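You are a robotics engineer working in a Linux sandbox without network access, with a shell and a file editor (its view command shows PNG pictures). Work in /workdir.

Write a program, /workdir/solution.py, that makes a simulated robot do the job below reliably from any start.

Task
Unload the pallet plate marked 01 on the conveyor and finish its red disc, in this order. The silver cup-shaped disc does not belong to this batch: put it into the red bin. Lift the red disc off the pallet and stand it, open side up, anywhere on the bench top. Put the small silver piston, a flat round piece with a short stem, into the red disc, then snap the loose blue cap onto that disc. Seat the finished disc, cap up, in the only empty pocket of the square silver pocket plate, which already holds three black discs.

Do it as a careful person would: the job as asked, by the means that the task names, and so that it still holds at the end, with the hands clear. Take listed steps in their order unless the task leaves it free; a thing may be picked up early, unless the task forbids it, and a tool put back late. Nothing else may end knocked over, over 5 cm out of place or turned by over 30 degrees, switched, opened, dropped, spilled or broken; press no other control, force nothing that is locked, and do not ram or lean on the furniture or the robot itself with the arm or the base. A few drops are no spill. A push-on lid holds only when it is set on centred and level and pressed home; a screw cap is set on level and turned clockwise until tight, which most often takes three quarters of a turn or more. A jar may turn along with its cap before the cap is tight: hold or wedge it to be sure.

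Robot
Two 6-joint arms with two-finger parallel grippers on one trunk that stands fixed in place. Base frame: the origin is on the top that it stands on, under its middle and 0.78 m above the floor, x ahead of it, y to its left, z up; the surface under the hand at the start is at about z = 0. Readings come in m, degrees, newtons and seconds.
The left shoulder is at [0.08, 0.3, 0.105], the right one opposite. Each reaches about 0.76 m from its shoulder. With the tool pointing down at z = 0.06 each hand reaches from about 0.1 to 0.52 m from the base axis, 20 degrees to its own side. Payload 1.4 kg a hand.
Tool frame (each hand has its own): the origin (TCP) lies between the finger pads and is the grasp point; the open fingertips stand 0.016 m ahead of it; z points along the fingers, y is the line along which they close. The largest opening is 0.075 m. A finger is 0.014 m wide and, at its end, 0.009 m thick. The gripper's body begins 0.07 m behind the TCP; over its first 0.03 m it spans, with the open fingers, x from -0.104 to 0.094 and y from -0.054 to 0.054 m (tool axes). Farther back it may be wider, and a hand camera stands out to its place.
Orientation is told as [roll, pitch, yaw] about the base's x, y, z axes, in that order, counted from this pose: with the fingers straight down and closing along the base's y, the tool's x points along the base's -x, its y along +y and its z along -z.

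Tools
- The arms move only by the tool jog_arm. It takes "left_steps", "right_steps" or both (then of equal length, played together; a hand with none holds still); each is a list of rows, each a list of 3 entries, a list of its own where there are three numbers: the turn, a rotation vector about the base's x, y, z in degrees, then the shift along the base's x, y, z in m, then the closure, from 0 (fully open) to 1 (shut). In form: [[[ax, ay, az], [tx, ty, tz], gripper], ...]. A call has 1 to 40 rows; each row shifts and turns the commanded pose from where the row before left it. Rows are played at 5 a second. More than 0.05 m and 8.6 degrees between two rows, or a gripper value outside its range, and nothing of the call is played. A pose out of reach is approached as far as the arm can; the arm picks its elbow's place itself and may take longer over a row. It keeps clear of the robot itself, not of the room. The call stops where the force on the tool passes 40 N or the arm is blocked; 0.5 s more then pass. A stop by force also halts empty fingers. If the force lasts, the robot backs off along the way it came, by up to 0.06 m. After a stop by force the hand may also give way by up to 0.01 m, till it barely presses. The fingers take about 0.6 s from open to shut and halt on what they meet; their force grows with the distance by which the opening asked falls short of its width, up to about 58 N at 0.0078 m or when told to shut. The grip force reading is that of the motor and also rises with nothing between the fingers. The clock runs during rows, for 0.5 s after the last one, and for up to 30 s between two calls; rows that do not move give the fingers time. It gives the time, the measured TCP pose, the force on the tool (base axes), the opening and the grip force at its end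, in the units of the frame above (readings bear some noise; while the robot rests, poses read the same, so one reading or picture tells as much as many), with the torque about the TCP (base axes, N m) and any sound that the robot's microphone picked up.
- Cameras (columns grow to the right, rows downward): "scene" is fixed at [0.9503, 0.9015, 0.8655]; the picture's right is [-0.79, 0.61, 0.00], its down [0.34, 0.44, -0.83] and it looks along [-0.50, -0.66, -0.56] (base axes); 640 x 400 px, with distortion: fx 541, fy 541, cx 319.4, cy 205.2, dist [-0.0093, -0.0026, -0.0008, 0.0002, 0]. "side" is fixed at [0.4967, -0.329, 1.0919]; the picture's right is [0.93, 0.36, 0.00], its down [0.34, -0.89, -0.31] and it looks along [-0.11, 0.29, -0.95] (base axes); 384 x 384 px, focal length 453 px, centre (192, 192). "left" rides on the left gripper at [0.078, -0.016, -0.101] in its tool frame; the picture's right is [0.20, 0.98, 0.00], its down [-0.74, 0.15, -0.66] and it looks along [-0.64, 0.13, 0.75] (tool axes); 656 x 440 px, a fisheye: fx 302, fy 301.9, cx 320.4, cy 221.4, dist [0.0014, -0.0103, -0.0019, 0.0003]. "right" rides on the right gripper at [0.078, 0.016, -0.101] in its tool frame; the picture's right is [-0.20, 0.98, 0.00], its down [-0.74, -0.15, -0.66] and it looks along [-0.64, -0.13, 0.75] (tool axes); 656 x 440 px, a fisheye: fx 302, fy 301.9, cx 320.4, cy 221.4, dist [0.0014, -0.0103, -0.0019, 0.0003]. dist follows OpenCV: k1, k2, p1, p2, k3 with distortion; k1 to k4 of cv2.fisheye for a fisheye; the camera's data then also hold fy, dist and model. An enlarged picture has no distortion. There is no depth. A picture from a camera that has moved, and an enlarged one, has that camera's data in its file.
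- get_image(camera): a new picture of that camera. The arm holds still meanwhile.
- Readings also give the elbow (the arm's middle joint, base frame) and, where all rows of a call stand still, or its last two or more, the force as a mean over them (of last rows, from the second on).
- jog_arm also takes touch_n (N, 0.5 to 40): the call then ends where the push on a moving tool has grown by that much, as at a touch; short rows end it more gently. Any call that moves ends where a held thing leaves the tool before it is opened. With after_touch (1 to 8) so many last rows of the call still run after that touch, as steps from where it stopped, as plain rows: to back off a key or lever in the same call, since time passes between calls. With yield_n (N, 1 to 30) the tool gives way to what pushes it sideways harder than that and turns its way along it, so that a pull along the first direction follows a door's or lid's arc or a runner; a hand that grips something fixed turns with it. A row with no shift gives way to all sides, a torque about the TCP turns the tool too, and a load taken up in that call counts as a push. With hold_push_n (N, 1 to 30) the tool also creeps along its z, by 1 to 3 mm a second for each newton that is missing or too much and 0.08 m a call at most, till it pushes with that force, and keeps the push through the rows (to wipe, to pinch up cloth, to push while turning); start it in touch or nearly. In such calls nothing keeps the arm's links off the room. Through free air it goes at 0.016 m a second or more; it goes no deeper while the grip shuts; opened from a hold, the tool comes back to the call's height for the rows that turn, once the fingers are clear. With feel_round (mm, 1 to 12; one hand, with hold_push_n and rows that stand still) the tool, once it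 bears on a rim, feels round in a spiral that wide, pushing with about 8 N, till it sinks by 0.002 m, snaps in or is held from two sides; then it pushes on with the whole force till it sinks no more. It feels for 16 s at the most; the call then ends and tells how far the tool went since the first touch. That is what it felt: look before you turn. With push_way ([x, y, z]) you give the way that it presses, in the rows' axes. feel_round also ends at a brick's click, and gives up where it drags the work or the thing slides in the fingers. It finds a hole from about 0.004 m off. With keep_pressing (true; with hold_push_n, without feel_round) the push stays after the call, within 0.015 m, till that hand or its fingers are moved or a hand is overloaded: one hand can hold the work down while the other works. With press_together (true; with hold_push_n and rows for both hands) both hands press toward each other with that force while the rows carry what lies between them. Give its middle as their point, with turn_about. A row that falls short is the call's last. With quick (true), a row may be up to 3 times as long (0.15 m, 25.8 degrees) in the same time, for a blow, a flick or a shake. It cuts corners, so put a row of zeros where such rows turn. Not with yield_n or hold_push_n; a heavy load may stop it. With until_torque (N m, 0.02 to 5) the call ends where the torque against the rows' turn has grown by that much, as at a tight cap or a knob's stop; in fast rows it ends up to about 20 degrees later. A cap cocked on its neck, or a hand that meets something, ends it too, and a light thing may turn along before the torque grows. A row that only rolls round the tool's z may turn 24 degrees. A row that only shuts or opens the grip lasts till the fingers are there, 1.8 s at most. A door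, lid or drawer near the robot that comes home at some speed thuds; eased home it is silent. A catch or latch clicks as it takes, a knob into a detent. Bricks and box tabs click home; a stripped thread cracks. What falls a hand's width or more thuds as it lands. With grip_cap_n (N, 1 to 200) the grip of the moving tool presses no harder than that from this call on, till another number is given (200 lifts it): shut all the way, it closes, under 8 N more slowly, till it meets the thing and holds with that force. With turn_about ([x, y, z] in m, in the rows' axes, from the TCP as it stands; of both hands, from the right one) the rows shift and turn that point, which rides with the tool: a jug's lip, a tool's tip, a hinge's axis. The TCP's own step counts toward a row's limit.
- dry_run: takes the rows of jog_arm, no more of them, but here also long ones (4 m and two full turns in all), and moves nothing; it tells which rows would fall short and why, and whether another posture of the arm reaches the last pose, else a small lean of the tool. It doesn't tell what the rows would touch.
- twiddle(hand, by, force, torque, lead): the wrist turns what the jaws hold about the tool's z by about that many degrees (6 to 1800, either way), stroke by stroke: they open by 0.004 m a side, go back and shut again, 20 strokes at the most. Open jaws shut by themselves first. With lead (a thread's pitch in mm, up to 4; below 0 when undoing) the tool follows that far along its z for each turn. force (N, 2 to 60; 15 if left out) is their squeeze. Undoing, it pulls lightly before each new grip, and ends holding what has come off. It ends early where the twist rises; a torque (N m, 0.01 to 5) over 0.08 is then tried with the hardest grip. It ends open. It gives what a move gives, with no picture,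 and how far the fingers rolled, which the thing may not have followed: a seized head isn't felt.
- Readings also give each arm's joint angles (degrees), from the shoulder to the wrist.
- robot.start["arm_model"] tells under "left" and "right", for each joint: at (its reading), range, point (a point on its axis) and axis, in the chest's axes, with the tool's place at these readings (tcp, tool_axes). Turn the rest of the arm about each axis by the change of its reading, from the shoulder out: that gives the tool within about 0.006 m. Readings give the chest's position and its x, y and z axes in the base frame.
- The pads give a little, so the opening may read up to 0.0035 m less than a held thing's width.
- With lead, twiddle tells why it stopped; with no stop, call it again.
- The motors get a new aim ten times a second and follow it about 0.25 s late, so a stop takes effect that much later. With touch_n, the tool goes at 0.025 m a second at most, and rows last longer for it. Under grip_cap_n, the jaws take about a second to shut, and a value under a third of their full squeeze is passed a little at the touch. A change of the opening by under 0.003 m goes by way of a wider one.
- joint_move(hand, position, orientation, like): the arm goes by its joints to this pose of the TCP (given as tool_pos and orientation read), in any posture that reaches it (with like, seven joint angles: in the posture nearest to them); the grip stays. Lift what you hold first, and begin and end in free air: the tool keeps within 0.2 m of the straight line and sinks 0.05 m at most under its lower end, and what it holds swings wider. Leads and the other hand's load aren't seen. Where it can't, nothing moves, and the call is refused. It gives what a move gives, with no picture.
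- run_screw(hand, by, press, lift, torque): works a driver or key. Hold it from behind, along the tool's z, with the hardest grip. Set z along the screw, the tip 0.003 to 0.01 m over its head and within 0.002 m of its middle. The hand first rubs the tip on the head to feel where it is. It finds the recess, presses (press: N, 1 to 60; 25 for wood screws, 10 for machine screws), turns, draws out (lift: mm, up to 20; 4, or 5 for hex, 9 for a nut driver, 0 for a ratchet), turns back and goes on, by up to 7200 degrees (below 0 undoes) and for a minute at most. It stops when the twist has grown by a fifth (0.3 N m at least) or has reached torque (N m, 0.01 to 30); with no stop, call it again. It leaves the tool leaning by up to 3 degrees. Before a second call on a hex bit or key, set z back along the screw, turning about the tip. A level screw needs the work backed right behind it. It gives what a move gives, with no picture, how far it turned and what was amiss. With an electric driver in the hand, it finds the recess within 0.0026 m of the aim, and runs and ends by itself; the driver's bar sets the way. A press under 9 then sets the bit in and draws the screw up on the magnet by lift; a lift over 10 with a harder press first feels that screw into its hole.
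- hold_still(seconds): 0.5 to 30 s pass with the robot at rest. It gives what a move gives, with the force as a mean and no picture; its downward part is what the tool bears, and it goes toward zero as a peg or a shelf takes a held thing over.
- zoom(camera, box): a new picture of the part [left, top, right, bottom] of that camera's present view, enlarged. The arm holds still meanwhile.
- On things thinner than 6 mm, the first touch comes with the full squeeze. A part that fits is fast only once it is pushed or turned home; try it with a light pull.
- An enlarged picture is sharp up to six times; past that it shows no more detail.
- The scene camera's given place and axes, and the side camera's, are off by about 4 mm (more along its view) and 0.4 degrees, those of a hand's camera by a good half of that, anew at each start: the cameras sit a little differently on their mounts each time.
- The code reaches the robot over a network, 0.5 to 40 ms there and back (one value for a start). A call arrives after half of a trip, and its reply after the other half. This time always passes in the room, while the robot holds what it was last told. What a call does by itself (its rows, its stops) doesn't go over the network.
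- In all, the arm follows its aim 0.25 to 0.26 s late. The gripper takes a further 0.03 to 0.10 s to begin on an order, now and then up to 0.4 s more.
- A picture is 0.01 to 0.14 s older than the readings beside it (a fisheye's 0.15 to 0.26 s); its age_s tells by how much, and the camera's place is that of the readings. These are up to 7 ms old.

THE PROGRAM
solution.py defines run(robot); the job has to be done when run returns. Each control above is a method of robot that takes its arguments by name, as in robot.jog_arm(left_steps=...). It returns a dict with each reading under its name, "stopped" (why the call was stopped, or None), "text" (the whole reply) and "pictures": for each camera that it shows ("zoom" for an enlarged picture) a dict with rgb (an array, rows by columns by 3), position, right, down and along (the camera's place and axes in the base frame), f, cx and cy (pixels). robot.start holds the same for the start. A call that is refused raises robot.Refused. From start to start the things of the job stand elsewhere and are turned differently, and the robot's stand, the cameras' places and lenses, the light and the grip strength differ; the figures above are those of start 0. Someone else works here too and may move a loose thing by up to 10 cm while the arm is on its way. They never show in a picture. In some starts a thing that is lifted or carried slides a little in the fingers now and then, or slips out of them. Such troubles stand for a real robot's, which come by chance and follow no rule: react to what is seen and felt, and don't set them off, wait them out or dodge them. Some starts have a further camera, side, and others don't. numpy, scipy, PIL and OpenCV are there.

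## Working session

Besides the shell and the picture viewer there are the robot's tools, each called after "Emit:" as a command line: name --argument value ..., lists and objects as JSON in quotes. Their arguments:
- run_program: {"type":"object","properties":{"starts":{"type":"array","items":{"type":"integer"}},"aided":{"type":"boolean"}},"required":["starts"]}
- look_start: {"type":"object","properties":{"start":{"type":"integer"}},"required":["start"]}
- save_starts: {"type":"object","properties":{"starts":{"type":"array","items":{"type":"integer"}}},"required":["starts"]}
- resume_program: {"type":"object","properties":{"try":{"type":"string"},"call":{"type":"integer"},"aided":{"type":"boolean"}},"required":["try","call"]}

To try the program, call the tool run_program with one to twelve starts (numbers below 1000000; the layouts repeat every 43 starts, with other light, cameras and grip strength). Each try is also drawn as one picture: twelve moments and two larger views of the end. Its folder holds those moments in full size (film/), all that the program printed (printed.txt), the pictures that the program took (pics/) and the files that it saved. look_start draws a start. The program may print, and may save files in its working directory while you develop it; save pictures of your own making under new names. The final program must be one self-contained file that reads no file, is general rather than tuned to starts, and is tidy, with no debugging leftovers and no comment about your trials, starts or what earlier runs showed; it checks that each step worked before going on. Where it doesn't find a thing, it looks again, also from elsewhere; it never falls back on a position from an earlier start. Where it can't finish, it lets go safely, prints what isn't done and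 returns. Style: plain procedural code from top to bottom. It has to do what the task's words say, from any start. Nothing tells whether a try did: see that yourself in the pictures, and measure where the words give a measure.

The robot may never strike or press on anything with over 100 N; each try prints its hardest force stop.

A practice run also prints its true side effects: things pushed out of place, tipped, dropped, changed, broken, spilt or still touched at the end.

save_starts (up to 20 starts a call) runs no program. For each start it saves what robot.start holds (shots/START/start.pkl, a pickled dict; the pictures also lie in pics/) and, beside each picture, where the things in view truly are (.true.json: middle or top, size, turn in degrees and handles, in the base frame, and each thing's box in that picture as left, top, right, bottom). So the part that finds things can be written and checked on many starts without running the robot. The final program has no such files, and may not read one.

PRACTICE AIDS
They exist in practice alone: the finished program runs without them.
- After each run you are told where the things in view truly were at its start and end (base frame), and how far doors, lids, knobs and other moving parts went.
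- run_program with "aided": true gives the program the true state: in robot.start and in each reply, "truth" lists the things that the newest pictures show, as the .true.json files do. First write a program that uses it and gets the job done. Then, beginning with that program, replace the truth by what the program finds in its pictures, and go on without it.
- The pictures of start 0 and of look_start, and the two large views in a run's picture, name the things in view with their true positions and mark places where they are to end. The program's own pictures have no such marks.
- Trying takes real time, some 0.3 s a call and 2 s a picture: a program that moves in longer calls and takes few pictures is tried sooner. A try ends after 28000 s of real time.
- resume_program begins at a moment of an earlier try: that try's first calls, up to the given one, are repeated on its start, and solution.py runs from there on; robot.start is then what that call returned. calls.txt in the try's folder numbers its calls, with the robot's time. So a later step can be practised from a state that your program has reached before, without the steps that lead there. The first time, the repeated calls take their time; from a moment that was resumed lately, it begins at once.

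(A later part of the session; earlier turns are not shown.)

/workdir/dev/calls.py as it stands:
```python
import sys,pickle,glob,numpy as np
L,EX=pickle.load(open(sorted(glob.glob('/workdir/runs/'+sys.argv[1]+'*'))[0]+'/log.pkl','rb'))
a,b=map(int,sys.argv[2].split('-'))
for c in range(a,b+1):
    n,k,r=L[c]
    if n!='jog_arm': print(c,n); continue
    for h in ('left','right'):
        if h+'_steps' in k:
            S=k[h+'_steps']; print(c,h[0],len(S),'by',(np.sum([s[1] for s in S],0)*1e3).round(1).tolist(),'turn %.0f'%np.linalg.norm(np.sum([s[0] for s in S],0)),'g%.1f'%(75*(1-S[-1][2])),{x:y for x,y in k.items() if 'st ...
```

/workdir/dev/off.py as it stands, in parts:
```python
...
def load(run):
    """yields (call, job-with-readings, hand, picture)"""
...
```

```bash
cd /workdir; sed -n '/^167 ===/,$p' runs/039_start64/out.txt | grep -v -e 'empty' -e confirm | cut -c1-250 | sed -n '12,50p'; python dev/calls.py 039_start64 194-214 | cut -c1-200
```

```text
186 gripped finished disc 0.039 [5.8, 0.0, 29.6]
189 plan right 15 [0] 0.113 0.113 
192    fit r pocket 0.979 [356.3, 47.7, 8.2] ax [-0.7, -0.5] d [-0.2, 0.9, 0.2] err [9, -1, 0] None
192      -> [356.4, 47.8, 8.0] offset [0.0, 0.8, 0.0, -0.1, -2.4, 1.6, -4.3]
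194    fit r held finished disc 0.969 [354.3, 48.2, 40.2] ax [-6.9, -8.3] d [0.1, 1.0, 1.2] err [10, 2, 5] 11
194    fit r pocket 0.97 [355.1, 48.6, 8.7] ax [-0.8, -0.8] d [-1.3, 0.8, 0.7] err [8, 0, 1] None
194      -> [355.4, 48.9, 8.2] offset [0.0, 0.8, 0.0, -0.1, -2.4, 1.6, -4.3]
194 line up [-0.7, -0.2, 32.6] lean 10.809
199       # stopped in row 7 (right hand): the force on the tool changed by as much as was asked; the commanded pose now lies on the row's line, as far along as the tool got
200 in pocket [3.6, 3.1, 4.2]
203    fit r seated disc 0.789 [358.3, 50.2, 12.3] ax [-6.5, -3.2] d [2.9, 1.3, 4.0] err [11, 0, 5] 12
203    seated 0.495 0.942 -11.023 7.318
205    fit r seated disc 1.0 [358.9, 51.6, 12.8] ax [-7.8, -8.0] d [3.4, 2.7, 4.6] err [12, 2, 6] 12
205    TRUE [('disc', [0.408, -0.305, 0.016], 0), ('disc', [0.347, 0.05, 0.024], 12), ('piston', [0.347, 0.049, 0.024], 12), ('cap', [0.346, 0.048, 0.036], 12), ('cap', [0.413, 0.049, 0.031], 0)]
209 gripped finished disc 0.039 [9.7, -0.0, 26.6]
211       # stopped in row 4 (right hand): the held thing left the tool; the commanded pose is now the measured one
212 spot [180.0, -76.0, 0.0]
213 LOST finished disc 0.0
213 ===== seat_disc
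214 plan right 15 [0] 0.104 0.104 
217    fit r pocket 0.558 [354.5, 44.2, 13.1] ax [1.3, -0.2] d [-1.5, -2.2, 5.1] err [8, -5, 5] None
218    fit r pocket 0.558 [355.6, 45.3, 11.1] ax [0.4, 0.0] d [0.1, -3.6, 2.8] err [9, -4, 3] None
221    fit l pocket 0.758 [341.8, 46.3, 11.7] ax [0.3, 0.6] d [-1.5, 1.5, 3.7] err [-5, -3, 4] None
221      -> [343.9, 45.0, 9.3] offset [0.0, 0.3, 0.0, 0.4, -0.0, 0.1, 0.0]
224 plan left 15 [0] 0.078 0.078 
227    fit l pocket 0.632 [341.6, 47.1, 11.3] ax [-0.0, 2.8] d [-0.5, 0.1, 3.3] err [-5, -2, 3] None
227      -> [342.8, 46.3, 8.8] offset [0.0, 0.3, 0.0, 0.4, -0.0, 0.1, 0.0]
228 plan left 15 [0] 0.154 0.154 
231    fit l finished disc 0.99 [347.6, 21.7, 18.5] ax [0.8, 0.6] d [-9.3, 2.7, 6.6] err [-4, -3, 4] 0
231      -> [342.4, 21.1, 7.8] offset [0.0, 1.6, 0.0, 0.5, -0.0, -0.5, -0.3]
234 plan left 15 [0, 0] 0.194 0.118 
237    fit l finished disc 0.935 [345.3, 24.2, 6.5] ax [2.2, -0.5] d [3.1, -1.3, -9.9] err [-7, -1, -8] 0
237      -> [355.0, 17.9, 0.6] offset [0.0, 3.2, 0.0, -0.3, -1.6, -0.1, -0.6]
239 plan left 35 [0, 0] 0.301 0.105 
242    fit l finished disc 0.913 [352.4, 20.3, 4.1] ax [0.8, -0.0] d [-2.5, 2.4, 3.6] err [0, -5, -11] 0
242      -> [352.2, 21.5, 1.0] offset [0.0, 3.5, 0.0, -0.0, -1.8, -0.1, -1.2]
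247 gripped finished disc 0.039 [11.6, -0.0, 28.1]
250 plan left 35 [0] 0.196 0.076 
253    fit l pocket 0.979 [348.5, 44.9, -2.8] ax [0.4, -0.5] d [9.1, -6.0, -10.8] err [1, -4, -11] None
194 zoom
195 r 3 by [3.4, 3.5, -17.9] turn 1 g0.0 {'touch_n': 14} [341.2, 42.4, 57.4] [3.8, -25.5, 44.6] F [-1.2, -1.7, -0.2] w38.9 25.0 
196 r 2 by [-0.1, 0.5, -2.2] turn 0 g0.0 {'touch_n': 14} [341.4, 43.4, 54.2] [3.8, -25.4, 44.6] F [-3.0, -2.5, -1.4] w38.9 25.1 
197 r 14 by [0.1, 0.1, -13.0] turn 0 g0.0 {'touch_n': 6} [341.6, 43.1, 42.8] [3.7, -25.1, 44.6] F [-0.7, -0.8, 1.6] w38.9 25.0 
198 r 12 by [-6.8, -8.0, -1.0] turn 0 g0.0 {} [340.0, 41.9, 42.7] [3.8, -26.9, 44.6] F [2.7, 3.6, 3.4] w38.9 24.8 
199 r 10 by [0.3, 0.4, -8.0] turn 0 g0.0 {'touch_n': 9} [341.0, 42.5, 42.1] [3.9, -27.5, 44.5] F [-0.9, -0.5, 1.8] w38.9 25.4 stopped in row 7 (
200 r 5 by [-2.6, -3.0, 0.0] turn 0 g0.0 {} [340.9, 42.0, 42.2] [4.0, -28.1, 44.5] F [2.0, 2.8, 3.6] w38.9 23.8 
201 r 5 by [0.0, 0.0, 0.0] turn 0 g48.0 {} [338.6, 40.4, 41.4] [3.9, -27.4, 44.6] F [-1.5, -0.7, -0.6] w47.9 0.0 
202 r 7 by [-0.3, -0.3, 35.0] turn 0 g48.0 {} [338.4, 38.3, 73.6] [3.9, -27.3, 44.5] F [0.5, -0.1, -2.1] w47.9 0.0 
203 zoom
204 r 4 by [-9.2, -10.7, 33.8] turn 0 g48.0 {} [328.5, 28.1, 107.7] [3.9, -27.3, 44.7] F [1.0, 0.2, -1.5] w47.9 0.0 
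205 zoom
206 r 5 by [12.1, 13.6, -30.5] turn 1 g56.0 {'touch_n': 14} [339.9, 39.7, 81.1] [4.0, -28.0, 44.4] F [-0.3, -0.7, 1.4] w55.8 0.1 
207 r 2 by [0.4, 1.3, -2.5] turn 0 g56.0 {'touch_n': 14} [340.4, 40.9, 78.5] [4.0, -28.0, 44.5] F [1.0, 0.3, 1.1] w55.8 0.1 
208 r 5 by [0.5, 1.1, -33.3] turn 0 g56.0 {'touch_n': 14} [340.2, 42.8, 44.5] [4.0, -28.0, 44.5] F [-1.3, -0.2, 0.7] w55.8 0.0 
209 r 5 by [0.0, 0.0, 0.0] turn 0 g0.0 {'grip_cap_n': 25} [340.3, 43.5, 43.6] [3.9, -28.2, 44.6] F [0.9, 0.3, 1.3] w38.9 23.4 
210 r 7 by [-0.3, -0.3, 35.0] turn 0 g0.0 {} [342.0, 42.9, 76.1] [3.9, -28.0, 44.5] F [-0.5, -0.7, -1.7] w38.1 24.7 
211 r 4 by [-10.1, -11.8, 31.2] turn 0 g0.0 {} [331.7, 31.5, 106.8] [3.9, -28.1, 44.6] F [0.9, 0.2, -0.3] w5.4 0.1 stopped in row 4 (
212 dry_run
213 r 11 by [-170.6, -125.9, -2.2] turn 12 g0.0 {} [162.5, -95.2, 105.3] [4.0, -27.9, 56.9] F [-0.5, 0.6, 1.2] w0.1 17.8 
214 dry_run
```

```bash
cd /workdir; python - <<'E'
import pickle,glob,re,numpy as np
for r in sorted(glob.glob('runs/0[23]*')):
    try: L,EX=pickle.load(open(r+'/log.pkl','rb')); T=open(r+'/out.txt').read().split('\n')
    except: continue
    for n,(name,k,rep) in enumerate(L):
        if name=='jog_arm' and 'left the tool' in (rep.get('stopped') or ''):
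            h='left' if 'left hand' in rep['stopped'] else 'right'
            g=[l for l in T if ' gripped ' in l and int(l.split()[0])<=n]
            if not g: continue
            gc=int(g[-1].split()[0])
            print(r[5:],n,g[-1].split('gripped')[1][:16],'calls since',n-gc,'t %.1f'%(rep['time_s']-L[gc][2]['time_s']),'pos',rep[h+'_tool_pos'],'from',L[gc][2][h+'_tool_pos'])
E
```

```text
020_start28 56  red disc on the calls since 3 t 6.4 pos [0.3072, 0.1776, 0.1178] from [0.5607, 0.1165, 0.1743]
020_start3 37  silver disc on  calls since 4 t 8.0 pos [0.5138, -0.3414, 0.1167] from [0.5607, -0.1636, 0.1824]
021_start4 52  red disc 0.038  calls since 4 t 9.2 pos [0.2147, 0.1038, 0.0435] from [0.2299, -0.0081, 0.0349]
022_start28 31  silver disc on  calls since 2 t 3.5 pos [0.5051, -0.0367, 0.2199] from [0.5575, -0.0092, 0.1856]
024_start20 33  silver disc on  calls since 2 t 3.8 pos [0.5144, -0.0949, 0.2058] from [0.5687, -0.0674, 0.1716]
024_start20 79  red disc on the calls since 5 t 11.7 pos [0.3213, -0.1194, 0.1045] from [0.5659, 0.0575, 0.1763]
024_start20 80  red disc on the calls since 6 t 12.4 pos [0.3209, -0.1204, 0.103] from [0.5659, 0.0575, 0.1763]
024_start3 55  red disc on the calls since 3 t 7.2 pos [0.2496, -0.0348, 0.1163] from [0.5581, -0.038, 0.1851]
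026_start32 56  red disc 0.038  calls since 3 t 7.1 pos [0.246, 0.0849, 0.1235] from [0.5631, 0.1072, 0.1819]
028_start20 203  piston 0.006 [4 calls since 37 t 42.8 pos [0.2826, 0.4005, 0.1367] from [0.4332, 0.1507, 0.0426]
028_start39 297  piston 0.006 [1 calls since 38 t 46.2 pos [0.1651, 0.0368, 0.1386] from [0.1904, 0.0229, 0.051]
029_start20 145  piston 0.007 [5 calls since 82 t 125.3 pos [0.3982, -0.1381, 0.0448] from [0.1192, 0.1326, 0.0245]
030_start20 36  red disc 0.039  calls since 3 t 10.4 pos [0.2203, -0.094, 0.0998] from [0.5607, 0.0676, 0.1692]
032_start20 31  red disc 0.039  calls since 3 t 6.6 pos [0.2625, 0.1152, 0.1145] from [0.5607, 0.0663, 0.1694]
033_start11 31  silver disc 0.0 calls since 4 t 6.2 pos [0.3421, -0.2183, 0.1274] from [0.5596, -0.1142, 0.1839]
033_start16 57  red disc 0.039  calls since 3 t 5.8 pos [0.3585, -0.081, 0.1533] from [0.5569, 0.0619, 0.1782]
034_start16 89  piston 0.006 [3 calls since 3 t 6.3 pos [0.3371, 0.2748, 0.1254] from [0.3324, 0.3652, 0.0261]
034_start19 194  finished disc 0 calls since 1 t 3.6 pos [0.224, -0.0224, 0.0613] from [0.2237, -0.0228, 0.0323]
034_start19 222  finished disc 0 calls since 4 t 8.9 pos [0.35, 0.0012, 0.1082] from [0.2191, -0.0202, 0.0323]
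034_start23 59  red disc 0.038  calls since 3 t 6.5 pos [0.309, 0.1719, 0.1204] from [0.5603, 0.1148, 0.1722]
034_start29 90  piston 0.006 [7 calls since 4 t 6.0 pos [0.2749, -0.0392, 0.1258] from [0.4185, 0.1405, 0.0337]
035_start35 45  silver disc 0.0 calls since 4 t 6.4 pos [0.3711, -0.2176, 0.1421] from [0.5621, -0.1658, 0.1751]
035_start37 195  finished disc 0 calls since 1 t 2.2 pos [0.1139, -0.0909, 0.0582] from [0.1134, -0.0911, 0.0289]
035_start39 64  red disc 0.038  calls since 3 t 7.5 pos [0.246, 0.1348, 0.1105] from [0.5669, 0.1175, 0.1638]
035_start39 215  piston 0.006 [1 calls since 7 t 15.1 pos [0.2012, 0.0781, 0.0529] from [0.126, 0.2153, 0.0384]
039_start64 211  finished disc 0 calls since 2 t 4.8 pos [0.3317, 0.0315, 0.1068] from [0.3403, 0.0435, 0.0436]
```

```bash
cd /workdir && wc -l src/*.py && cat build.sh && cat src/p0_head.py src/p1_move.py
```

```text
   46 src/dbg.py
   77 src/p0_head.py
  249 src/p1_move.py
  331 src/p2_see.py
  123 src/p3_spot.py
  183 src/p4_plan.py
  166 src/p5_find.py
  216 src/p6_hand.py
  239 src/p7_steps.py
   48 src/p9_job.py
   12 src/s1.py
 1690 total
cd /workdir; cat src/p?_*.py $1 src/dbg.py > solution.py; python -c "import ast;ast.parse(open('solution.py').read())"; python -m pyflakes solution.py 2>/dev/null | grep -v redefinition
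"""Unload pallet 01, finish its red disc and seat it in the pocket plate.

The arms' readings are off by some degrees, so every thing is measured with the
camera of the hand that is about to handle it, and every sighting of an upright
thing also refines that arm's joint offsets. Lengths are in m unless a name or a
table says mm.
"""
from types import SimpleNamespace

import cv2
import numpy as np
from scipy import ndimage
from scipy.optimize import least_squares, minimize
from scipy.spatial.transform import Rotation

MM = 1e-3
UP = np.array([0.0, 0.0, 1.0])
FLAT = np.array([1.0, 1.0, 0.0])
STILL = np.zeros(3)
HANDS = ("left", "right")
OUTWARD = {"left": 1, "right": -1}
FULL_OPENING = 0.075
TURNING_JOINTS = [0, 1, 3, 4, 5, 6]
OFFSET_SPREAD = np.array([0.6, 1.2, 1.2, 2.0, 2.0, 1.5])

LENS_ANGLE = 1.07
# Cuts through a finger, generous enough to mask it in pictures: z, front x, back x, thickness (mm).
FINGER_COVER = [(18, -8, 9, 5), (-12, -32, 9, 11), (-60, -80, 10, 30), (-70, -106, 10, 36)]

# The outline of the shut fingers as their camera sees it, on the tool's plane x = 0: z and half width (mm).
FINGER_OUTLINE = [(-30, 17.5), (-5, 7.2), (25.3, 2.0)]
# The shifts square to its view of them by which a camera may be off its given place.
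CAMERA_SHIFTS = MM * np.mgrid[-7:7.1:0.25, -7:7.1:0.25].reshape(2, -1).T @ [[0, 1, 0], [0.85, 0, 0.53]]

CELL = 0.004
CELLS = np.stack(np.meshgrid(np.arange(-0.1, 0.8, CELL), np.arange(-0.9, 0.9, CELL), [0.0], indexing="ij"), -1)[:, :, 0]

PALLET_SEAT = 0.149
PLATE_TOP, POCKET_FLOOR, POCKET_PITCH = 0.015, 0.008, 0.066
BIN_PROFILE, BIN_HALF_WIDTH = [(-0.075, 0), (-0.075, 0.05), (0, 0.05), (0.075, 0.025), (0.075, 0)], 0.05
SEAT_PITCH = 0.126

GRIP_POINT = np.array([0.0, 0.0, 0.011])
# Cuts through a finger: z, front x, thickness (mm).
FINGER_CUTS = [(16, -8, 9), (4, -24, 10), (-12, -38, 11), (-24, -48, 15), (-36, -59, 20), (-48, -75, 25), (-58, -106, 30)]
# The rest of the hand, camera and wrist: x, z, half width (mm).
BODY_CUTS = [(-106, -68, 52), (-106, -92, 52), (-50, -68, 52), (10, -68, 52), (10, -92, 52), (-100, -110, 30),
             (-73, -150, 30), (-130, -170, 30), (45, -100, 25), (77, -110, 34), (92, -94, 34), (104, -110, 34)]
# The pallet, the conveyor, its control box and its emergency stop, from the middle of the pallet's near seats:
# (ahead, left, up) from and to.
CONVEYOR_BOXES = [((-0.028, -0.09, 0.135), (0.09, 0.09, 0.154)), ((-0.012, -0.14, 0.085), (0.09, 1.0, 0.145)),
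                  ((-0.16, 0.316, -0.05), (-0.045, 0.535, 0.062)), ((-0.095, 0.33, 0), (-0.055, 0.372, 0.09))]
LOW_CLUTTER, TALL_CLUTTER = 0.055, 0.09
HOVER = 0.105

# How each part is taken: its width, the opening to come in with, the fingertips' height over its foot,
# the height of what they feel for first (if anything) and the grip force; then, at the seat that it goes to,
# its foot's height over the seat's foot, the degrees by which it is tipped to go in and how far it is drawn back.
DISC_GRIP = SimpleNamespace(width=0.04, opening=0.062, tips=0.011, feel=None, force=25, over=0, tipping=0, draw=0)
PISTON_GRIP = SimpleNamespace(width=0.0074, opening=0.017, tips=0.0075, feel=0.006, force=50, over=0.02, tipping=21, draw=0.025)
CAP_GRIP = SimpleNamespace(width=0.04, opening=0.056, tips=0.002, feel=0.0, force=15, over=0.021, tipping=0, draw=0)
FINISHED_GRIP = SimpleNamespace(width=0.04, opening=0.056, tips=0.013, feel=None, force=25, over=0.004, tipping=12, draw=0.01)

# The moves that level the piston in the bore: degrees turned and mm drawn toward the arm.
LEVELLING = [(0, 0), (0, 1), (0, 4), (0, 4), (3, 3), (3, 2), (3, 2), (3, 2), (3, 2), (3, 2), (3, 1)]

# Round a thing's own place, so much of what the pictures show as not bare is no obstacle.
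CLEARED = {"piston": 0.021, "cap": 0.028, "bin": 0.06, "pocket": 0.06, "red disc": 0.045, "covered disc": 0.045,
           "finished disc": 0.045, "silver disc": 0.045}
LEAST_FIT = {"piston": 0.6, "pocket": 0.6, "silver disc": 0.6, "silver disc on the pallet": 0.6}
ALL_TILTS, MIDDLE_TILTS, SMALL_TILTS = range(-25, 56, 5), range(5, 36, 5), range(5, 26, 5)
SOME_RISK, MOST_RISK = 0.6, 1.8
GUARD_FORCE = 14
TRIES = 6
# For each look round: the bearings of the left and the right hand, and their tilt.
SWEEPS = [(-55, -30, 14), (-10, 25, 14), (25, 60, 14), (-5, 50, -8), (-55, -40, -8), (-35, -5, 14), (-80, -65, 14),
          (40, 5, -8), (55, 85, 14)]


# ---------------------------------------------------------------- geometry

def unit(v):
    return v / np.maximum(np.linalg.norm(v, axis=-1, keepdims=True), 1e-12)


def rotation(vector):
    return cv2.Rodrigues(np.asarray(vector, float))[0]


def turn_between(start, end):
    """The rotation vector that takes the axes start to the axes end."""
    return Rotation.from_matrix(end @ start.T).as_rotvec()


def tool_axes(yaw, tilt, roll=0.0):
    """Axes of a hand that faces yaw, its fingers tilted forward from straight down."""
    turn = Rotation.from_euler("xyz", [roll, -tilt, yaw], degrees=True)
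    return turn.as_matrix() @ np.diag([-1.0, 1.0, -1.0])


def heading(yaw):
    return np.array([np.cos(np.radians(yaw)), np.sin(np.radians(yaw)), 0.0])


def bearing(vector):
    return np.degrees(np.arctan2(vector[1], vector[0]))


def apart(a, b):
    """Level distance between two places."""
    return np.linalg.norm((np.asarray(a) - b) * FLAT, axis=-1)


def lean(axis):
    """Degrees between an axis and the vertical."""
    return np.degrees(np.arccos(np.clip(axis[2], -1, 1)))


def across(axis):
    """Two directions square to an axis and to each other."""
    first = unit(np.cross(axis, np.eye(3)[np.abs(axis).argmin()]))
    return first, np.cross(axis, first)


# -------------------------------------------------------------- kinematics

def arm_base(job, hand):
    return np.array(job.arms[hand]["point"][0]) * FLAT


def forward(job, hand, joints):
    """The TCP's place and axes at these joint angles, and each joint's point and axis."""
    arm = job.arms[hand]
    turn, shift, points, axes = np.eye(3), job.chest.copy(), [], []
    for i in TURNING_JOINTS:
        axis, point = unit(np.array(arm["axis"][i])), np.array(arm["point"][i])
        points.append(turn @ point + shift)
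        axes.append(turn @ axis)
        step = rotation(axis * np.radians(joints[i] - arm["at"][i]))
        shift = shift + turn @ (point - step @ point)
        turn = turn @ step
    return turn @ arm["tcp"] + shift, turn @ np.array(arm["tool_axes"]).T, np.array(points), np.array(axes)


def inverse(job, hand, pos, axes):
    """The joint angles that give this pose, near enough, and the degrees they keep from their limits."""
    arm, base = job.arms[hand], arm_base(job, hand)
    points, hinge, finger = np.array(arm["point"]), np.array(arm["axis"][6]), axes[:, 2]
    points[5] = points[6] + hinge * ((points[5] - points[6]) @ hinge)
    wrist = pos + axes @ arm["tool_axes"] @ (points[5] - arm["tcp"]) - job.chest - base
    out, side = heading(bearing(wrist)), heading(bearing(wrist) + 90)
    # In the arm's plane, as complex numbers whose angle grows downward.
    shoulder, upper, fore, last = np.diff([base, *points[[1, 3, 4, 5]]], axis=0) @ (heading(-OUTWARD[hand] * arm["at"][0]) - 1j * UP)
    dip = np.angle(finger @ (out - 1j * UP))
    target = wrist @ (out - 1j * UP) - shoulder - abs(last) * np.exp(1j * dip)
    bend = np.arccos(np.clip((abs(target) ** 2 - abs(upper) ** 2 - abs(fore) ** 2) / (2 * abs(upper * fore)), -1, 1))
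    lift = np.angle(target / (abs(upper) + abs(fore) * np.exp(1j * bend)))
    pitches = np.degrees([lift, bend, dip - lift - bend] - np.angle([upper, fore / upper, last / fore]))
    knuckle = unit(np.cross(finger, side))
    joints = np.array(arm["at"]) * [0, 1, 0, 1, 1, 0, 0] + [0, 0, 0, 0, 0, 90, 0]
    joints[[1, 3, 4]] += pitches
    joints[[0, 5, 6]] += OUTWARD[hand] * np.array([-bearing(wrist), np.degrees(np.arcsin(finger @ side)),
                                                   bearing(np.array([np.cross(knuckle, finger), -knuckle]) @ axes[:, 1])])
    low, high = np.array(arm["range"]).T + job.offset[hand]
    return joints, min(np.minimum(joints - low, high - joints)[TURNING_JOINTS].min(), np.degrees(bend) - 8)


def corrected(job, hand, joints, pos, axes, sign=1):
    """Where a frame that rides on the hand truly is, given where it is read; with sign -1, the other way round."""
    old_pos, old_axes = forward(job, hand, joints)[:2]
    new_pos, new_axes = forward(job, hand, joints + sign * job.offset[hand])[:2]
    turn = new_axes @ old_axes.T
    return new_pos + turn @ (pos - old_pos), turn @ axes


def read_pose(readings, hand):
    roll, pitch, yaw = readings[hand + "_orientation"]
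    return np.array(readings[hand + "_tool_pos"]), tool_axes(yaw, -pitch, roll)


def joint_angles(job, hand):
    return np.array(job.readings[hand + "_joint angles"])


def pose(job, hand):
    return corrected(job, hand, joint_angles(job, hand), *read_pose(job.readings, hand))


def opening(job, hand):
    return job.readings[hand + "_gripper_width"]


# ------------------------------------------------------------------ motion

def play(job, rows, **options):
    """Play the (turn, shift) rows of each hand, with the closure that it was last given."""
    count = max(len(some) for some in rows.values())
    steps = {hand + "_steps": [[np.degrees(turn).tolist(), np.asarray(shift).tolist(), job.closure[hand]]
                               for turn, shift in some + [(STILL, STILL)] * (count - len(some))]
             for hand, some in rows.items()}
    for first in range(0, count, 40):
        reply = job.robot.jog_arm(**{key: some[first:first + 40] for key, some in steps.items()}, **options)
        job.readings.update(reply)
        job.snapped |= "snap" in reply["text"]
        if reply["stopped"]:
            break
    return reply


def shift(job, hand, by, turn=STILL, step=0.02, **options):
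    """Move in a straight line from where the hand stands."""
    count = int(max(1, np.ceil(np.linalg.norm(by) / step), np.ceil(np.degrees(np.linalg.norm(turn)) / 4)))
    return play(job, {hand: [(turn / count, by / count)] * count + [(STILL, STILL)]}, **options)


def as_read(job, hand, pos, axes):
    """What the readings will be when the hand truly is at this pose."""
    return corrected(job, hand, inverse(job, hand, pos, axes)[0], pos, axes, sign=-1)


def swing_rows(job, hand, pos, axes, step, start=None):
    """Rows that take a hand to a pose, in an arc round its arm's base."""
    base = arm_base(job, hand)
    start_pos, start_axes = as_read(job, hand, *start) if start else read_pose(job.readings, hand)
    end_pos, end_axes = as_read(job, hand, pos, axes)
    swing = UP * np.radians(bearing(end_pos - base) - bearing(start_pos - base))
    stretch = rotation(-swing) @ (end_pos - base) - (start_pos - base)
    twist = turn_between(start_axes, rotation(-swing) @ end_axes)
    length = np.hypot(np.linalg.norm(stretch), abs(swing[2]) * max(apart(start_pos, base), apart(end_pos, base)))
    count = int(max(length / step, np.degrees(abs(swing[2]) + np.linalg.norm(twist)) / max(7, 200 * step))) + 1
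    path = [(rotation(swing * t) @ (start_pos - base + stretch * t), rotation(swing * t) @ rotation(twist * t))
            for t in np.linspace(0, 1, count + 1)]
    return [(turn_between(a[1], b[1]), b[0] - a[0]) for a, b in zip(path, path[1:])]


def move(job, hand, pos, axes, step=0.03, **options):
    return play(job, {hand: swing_rows(job, hand, pos, axes, step) + [(STILL, STILL)]}, **options)


def ease(job, hand, pos, axes, step=0.01):
    """Move to a pose close to other things, and tell whether nothing was in the way."""
    return not move(job, hand, pos, axes, step, touch_n=GUARD_FORCE)["stopped"]


def settle(job, hand, pos, axes, tolerance=0.001):
    """Ease to a pose and work off what the soft joints leave over; tells whether nothing was in the way."""
    clear, left = ease(job, hand, pos, axes), np.inf
    for _ in range(5):
        at, facing = pose(job, hand)
        before, left = left, np.linalg.norm((pos - at) * [1, 1, 0.5])
        if not clear or left < tolerance or left > max(0.003, 0.85 * before):
            break
        clear = not shift(job, hand, 0.65 * (pos - at), 0.5 * turn_between(facing, axes), touch_n=GUARD_FORCE)["stopped"]
    return clear and left < 0.003 + tolerance


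def lower(job, hand, by, force=6, step=0.001, clear=0.0):
    """Go straight down until the hand touches something, and tell whether it did.

    The joints' friction can feel like a touch, so a stop on the stretch that should be clear is tried again.
    """
    start, axes = pose(job, hand)
    for more in (0, 2, 4):
        stopped = move(job, hand, start - by * UP, axes, step=step, touch_n=force + more)["stopped"]
        if not stopped or start[2] - pose(job, hand)[0][2] > clear:
            break
    return bool(stopped)


def raise_by(job, hand, by, step=0.006):
    pos, axes = pose(job, hand)
    move(job, hand, pos + by * UP, axes, step=step)


def set_opening(job, hand, width):
    """Give the fingers a new aim; they go there with the hand's next rows."""
    job.closure[hand] = float(np.clip(1 - width / FULL_OPENING, 0, 1))


def station(job, hand, yaw, reach=0.22, height=0.2, tilt=14):
    """A raised pose near the arm's base, facing outward."""
    return arm_base(job, hand) + reach * heading(yaw) + height * UP, tool_axes(yaw, tilt)


def squeeze(job, hand, width, **options):
    """Open or shut the fingers where they are."""
    set_opening(job, hand, width)
    play(job, {hand: [(STILL, STILL)] * 5}, **options)


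def drawn_in(job, hand, pos, axes):
    """A pose near this one from which the arm can swing round clear of everything; loads are carried low."""
    base = arm_base(job, hand)
    height = 0.12 if job.held and job.held.hand == hand else np.clip(pos[2], 0.12, 0.24)
    return base + unit((pos - base) * FLAT) * np.clip(apart(pos, base), 0.2, 0.28) + height * UP, axes


def route_rows(job, hand, pos, axes, step=0.03):
    """Rows from where a hand hovers to a raised pose; a long way leads past the arm's base."""
    here = pose(job, hand)
    route = [(pos, axes)]
    if apart(here[0], pos) > 0.16:
        route = [drawn_in(job, hand, *here), drawn_in(job, hand, pos, axes)] + route
    return sum((swing_rows(job, hand, *end, step, start) for start, end in zip([None] + route, route)), []) + [(STILL, STILL)]


def parking(job, hand):
    return station(job, hand, 40 * OUTWARD[hand])


def park(job, hand):
    if np.linalg.norm(pose(job, hand)[0] - parking(job, hand)[0]) > 0.04:
        play(job, {hand: route_rows(job, hand, *parking(job, hand))})


def make_way(job, hand):
    park(job, "left" if hand == "right" else "right")


def travel(job, hand, pos, axes):
    """Take a hand to a raised pose, with the other one out of its way."""
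    job.busy = hand
    make_way(job, hand)
    play(job, {hand: route_rows(job, hand, pos, axes)})
    if np.linalg.norm(pose(job, hand)[0] - pos) > 0.006:
        move(job, hand, pos, axes)
```

```bash
cd /workdir && cat src/p6_hand.py
```

```text
# ----------------------------------------------------------------- handling

def holding(job):
    """Whether the thing that was taken is still between the fingers."""
    if job.held and abs(opening(job, job.held.hand) - job.held.grip.width + 0.0012) > 0.0035:
        say('LOST', job.held.name, opening(job, job.held.hand))
        job.places.pop(job.held.name, None)
        job.held = None
    return job.held is not None


def held_pose(job):
    pos, axes = pose(job, job.held.hand)
    return pos + axes @ job.held.foot, axes @ job.held.axis


def reach_round(job, plan, name, grip):
    """Take the open fingers down round a thing, measuring it again on the way; returns its foot, or None."""
    hand, axes, foot = plan.hand, plan.axes[0], job.places[name]
    top = 0.04 if name in job.tipped else MM * SHAPES[name].height
    if foot[2] > HOVER:
        closer = measure(job, hand, name, foot, reach=6, depth=0.03)
        foot = foot if closer is None else closer
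        return foot if settle(job, hand, tcp_over(foot, axes, grip.tips), axes, 0.002) else None
    if plan.risk > SOME_RISK and name not in job.tipped:
        ease(job, hand, tcp_over(foot, axes, 0.07) - 0.008 * facing(axes), axes)
        measure(job, hand, name, foot)
        foot = job.places[name]
        settle(job, hand, tcp_over(foot, axes, 0.065), axes)
    if not ease(job, hand, tcp_over(foot, axes, top + 0.014), axes):
        return None
    seen = (measure_tipped if name in job.tipped else measure)(job, hand, name, foot)
    foot = job.places[name]
    if seen is None and plan.risk < MOST_RISK or not settle(job, hand, tcp_over(foot, axes, top + 0.004), axes):
        return None
    if grip.feel is None:
        lower(job, hand, top + 0.004 - grip.tips, force=8, step=0.004, clear=0.012)
        return foot if (pose(job, hand)[0] - tcp_over(foot, axes, grip.tips))[2] < 0.007 else None
    if lower(job, hand, top + 0.011 - grip.feel, clear=top - grip.feel):
        foot = foot * FLAT + (pose(job, hand)[0] - tcp_over(STILL, axes, grip.feel))[2] * UP
        say('touch at', foot[2] * 1e3)
        if foot[2] > 0.007:
            return None
        settle(job, hand, tcp_over(foot, axes, grip.tips), axes, 0.0006)
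    return foot


def shut_on(job, hand, name, foot, grip, tilt):
    """Shut the fingers on a thing that stands at foot; they open again if it is not between them."""
    squeeze(job, hand, 0, grip_cap_n=grip.force)
    pos, axes = pose(job, hand)
    job.held = SimpleNamespace(name=name, hand=hand, grip=grip, tilt=tilt, foot=(foot - pos) @ axes * [1, 0, 1], axis=UP @ axes)
    say('gripped', name, opening(job, hand), job.held.foot)
    if abs(opening(job, hand) - grip.width + 0.0012) > 0.0035:
        job.held = None
        squeeze(job, hand, grip.opening)


def take(job, plan, name, grip):
    """Pick up a thing that was just measured, and hover with it; tells whether it is in the hand."""
    hand, axes = plan.hand, plan.axes[0]
    hover = hover_over(job.places[name], axes)
    set_opening(job, hand, grip.opening)
    travel(job, hand, hover, axes)
    foot = reach_round(job, plan, name, grip)
    if foot is None:
        say('BUMP', name)
        job.bumps.append((job.places[name], axes))
    else:
        shut_on(job, hand, name.replace(" on the pallet", ""), foot, grip, plan.tilt)
    raise_by(job, hand, 0.015 if hover[2] > PALLET_SEAT else 0.03)
    if job.held:
        del job.places[name]
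    move(job, hand, hover, axes, step=0.015)
    return holding(job)


def measure_held(job, view, least=0.75):
    """Update how the thing sits in the fingers, between which it may have slid or swung, if the view shows it clearly."""
    held, best = job.held, None
    for swing in (0, -9, 9, -18, 18):
        turn = rotation([0, np.radians(swing), 0])
        guess = view.tool_pos + view.tool_axes @ (GRIP_POINT + turn @ (held.foot - GRIP_POINT))
        sighting = locate(view, held.name, guess, view.tool_axes @ turn @ held.axis, reach=6, depth=0.03, give=3)
        if not best or sighting.fit > best.fit + 0.1:
            best = sighting
        if best.fit > 0.8:
            break
    show(view, 'held ' + held.name, best, guess, held.name)
    if best.fit > least:
        held.foot, held.axis = (best.foot - view.tool_pos) @ view.tool_axes, best.axis @ view.tool_axes


def carry_to(job, foot, axis=UP, tolerance=0.001):
    """Bring the held thing's foot to this place, with its axis as given."""
    axes = pose(job, job.held.hand)[1]
    now = axes @ job.held.axis
    axes = rotation(unit(np.cross(now, axis)) * np.arccos(min(1, now @ axis))) @ axes
    return settle(job, job.held.hand, foot - axes @ job.held.foot, axes, tolerance)


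def tipped_axis(job):
    """The held thing's axis when it is tipped to go in, its near edge low."""
    angle = np.radians(job.held.grip.tipping)
    return np.cos(angle) * UP - np.sin(angle) * facing(pose(job, job.held.hand)[1])


def line_up(job, seat, gap, tolerance, looks=3, axis=UP):
    """Centre the held thing with its foot gap over the foot of seat; tells whether seat is still there."""
    for _ in range(looks):
        if not carry_to(job, job.places[seat] + gap * UP, axis, tolerance) and holding(job):
            say('BUMP', seat)
            job.bumps.append((job.places[seat], pose(job, job.held.hand)[1]))
            return False
        if not holding(job):
            return False
        view = close_view(job, job.held.hand, job.places[seat] + (gap / 2 + 0.006) * UP, 0.032 + gap / 2)
        measure_held(job, view, 0.75 if gap > 0.035 else 0.85)
        if measure_in(job, view, seat, job.places[seat]) is None:
            return False
        foot, now = held_pose(job)
        say('line up', foot - job.places[seat], 'lean', lean(now))
        if apart(foot, job.places[seat]) < tolerance and np.linalg.norm(now - axis) < np.radians(2):
            break
    return True


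def bring(job, seat):
    """Carry the held thing to its seat, which may have been moved meanwhile, and hover over it."""
    held = job.held
    for _ in range(4):
        plan = seat in job.places or search(job, [seat])
        plan = plan and choose(job, [held.hand], [(job.places[seat] + held.grip.over * UP, CLEARED[seat] + 0.015)],
                               held.grip, [held.tilt])
        if not plan or not holding(job):
            return False
        before = job.places[seat]
        if sight(job, held.hand, seat, tool_axes(bearing(facing(plan.axes[0])), held.tilt)) and apart(job.places[seat], before) < 0.025:
            return holding(job)
    return False


def press(job, hand, force, **options):
    """Push straight down with this force."""
    return play(job, {hand: [(STILL, STILL)] * 10}, hold_push_n=force, push_way=[0, 0, -1], **options)


def release(job, gap=0.006):
    """Open the fingers by gap a side and draw them straight up, clear of the thing."""
    hand, grip = job.held.hand, job.held.grip
    job.held = None
    squeeze(job, hand, grip.width + 2 * gap)
    raise_by(job, hand, 0.035)


def back_out(job, hand):
    """Go up from the bench to the height at which the hands travel."""
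    pos, axes = pose(job, hand)
    if pos[2] < HOVER - 0.01:
        move(job, hand, hover_over(pos * FLAT, axes), axes, step=0.015)


def put_down(job, partners, level=True):
    """Set the held thing on a free place of the bench, handy for partners; tells whether it is seen standing there."""
    hand, name = job.held.hand, job.held.name
    back_out(job, hand)
    for look in (True, False):
        spot, axes = work_spot(job, hand, job.held.tilt, partners)
        say('spot', spot)
        if spot is None:
            return False
        travel(job, hand, hover_over(spot, axes), axes)
        if not holding(job):
            return False
        if look:
            wide_view(job, hand)
    if level:
        measure_held(job, close_view(job, hand, held_pose(job)[0] + 0.01 * UP, 0.04))
    carry_to(job, spot + 0.012 * UP, tolerance=0.003)
    lower(job, hand, 0.026, clear=0.009)
    say('set down', held_pose(job)[0])
    release(job, 0.008)
    job.places[name] = spot
    standing = measure(job, hand, name, spot) is not None
    back_out(job, hand)
    return standing


def turn_over(job, name):
    """Give a tipped disc a turn that lets it drop onto its base or its side; tells whether there was a way to try."""
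    plan = choose_turn(job, name)
    if plan and sight(job, plan.hand, name, plan.axes[0]) and name in job.tipped:
        plan = choose_turn(job, name)
        say('turn', plan and (plan.hand, plan.tilt, plan.end, bearing(facing(plan.axes[0])), plan.cost))
        if plan and take(job, plan, name, DISC_GRIP):
            held = job.held
            middle = held.foot + 0.018 * held.axis
            held.tilt, held.axis = plan.end, UP @ tool_axes(0, plan.end)
            held.foot = middle - 0.024 * held.axis
            del job.tipped[name]
            put_down(job, ["pocket"], level=False)
    return plan is not None and not job.held


def fetch(job, name, grip, seat, tilts=ALL_TILTS):
    """Pick up a thing so that it can go on to seat, by way of a free place where that is safer; tells whether it is in the hand."""
    for last in (False, True):
        plan = find(job, name, grip, onward=[(job.places[seat] + grip.over * UP, CLEARED[seat] + 0.015)], tilts=tilts)
        if plan and (last or plan.risk < SOME_RISK and plan.cost < MOST_RISK):
            return take(job, plan, name, grip)
        plan = name in job.places and find(job, name, grip)
        if not plan or not take(job, plan, name, grip) or not put_down(job, [seat]):
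            return False
    return False
```

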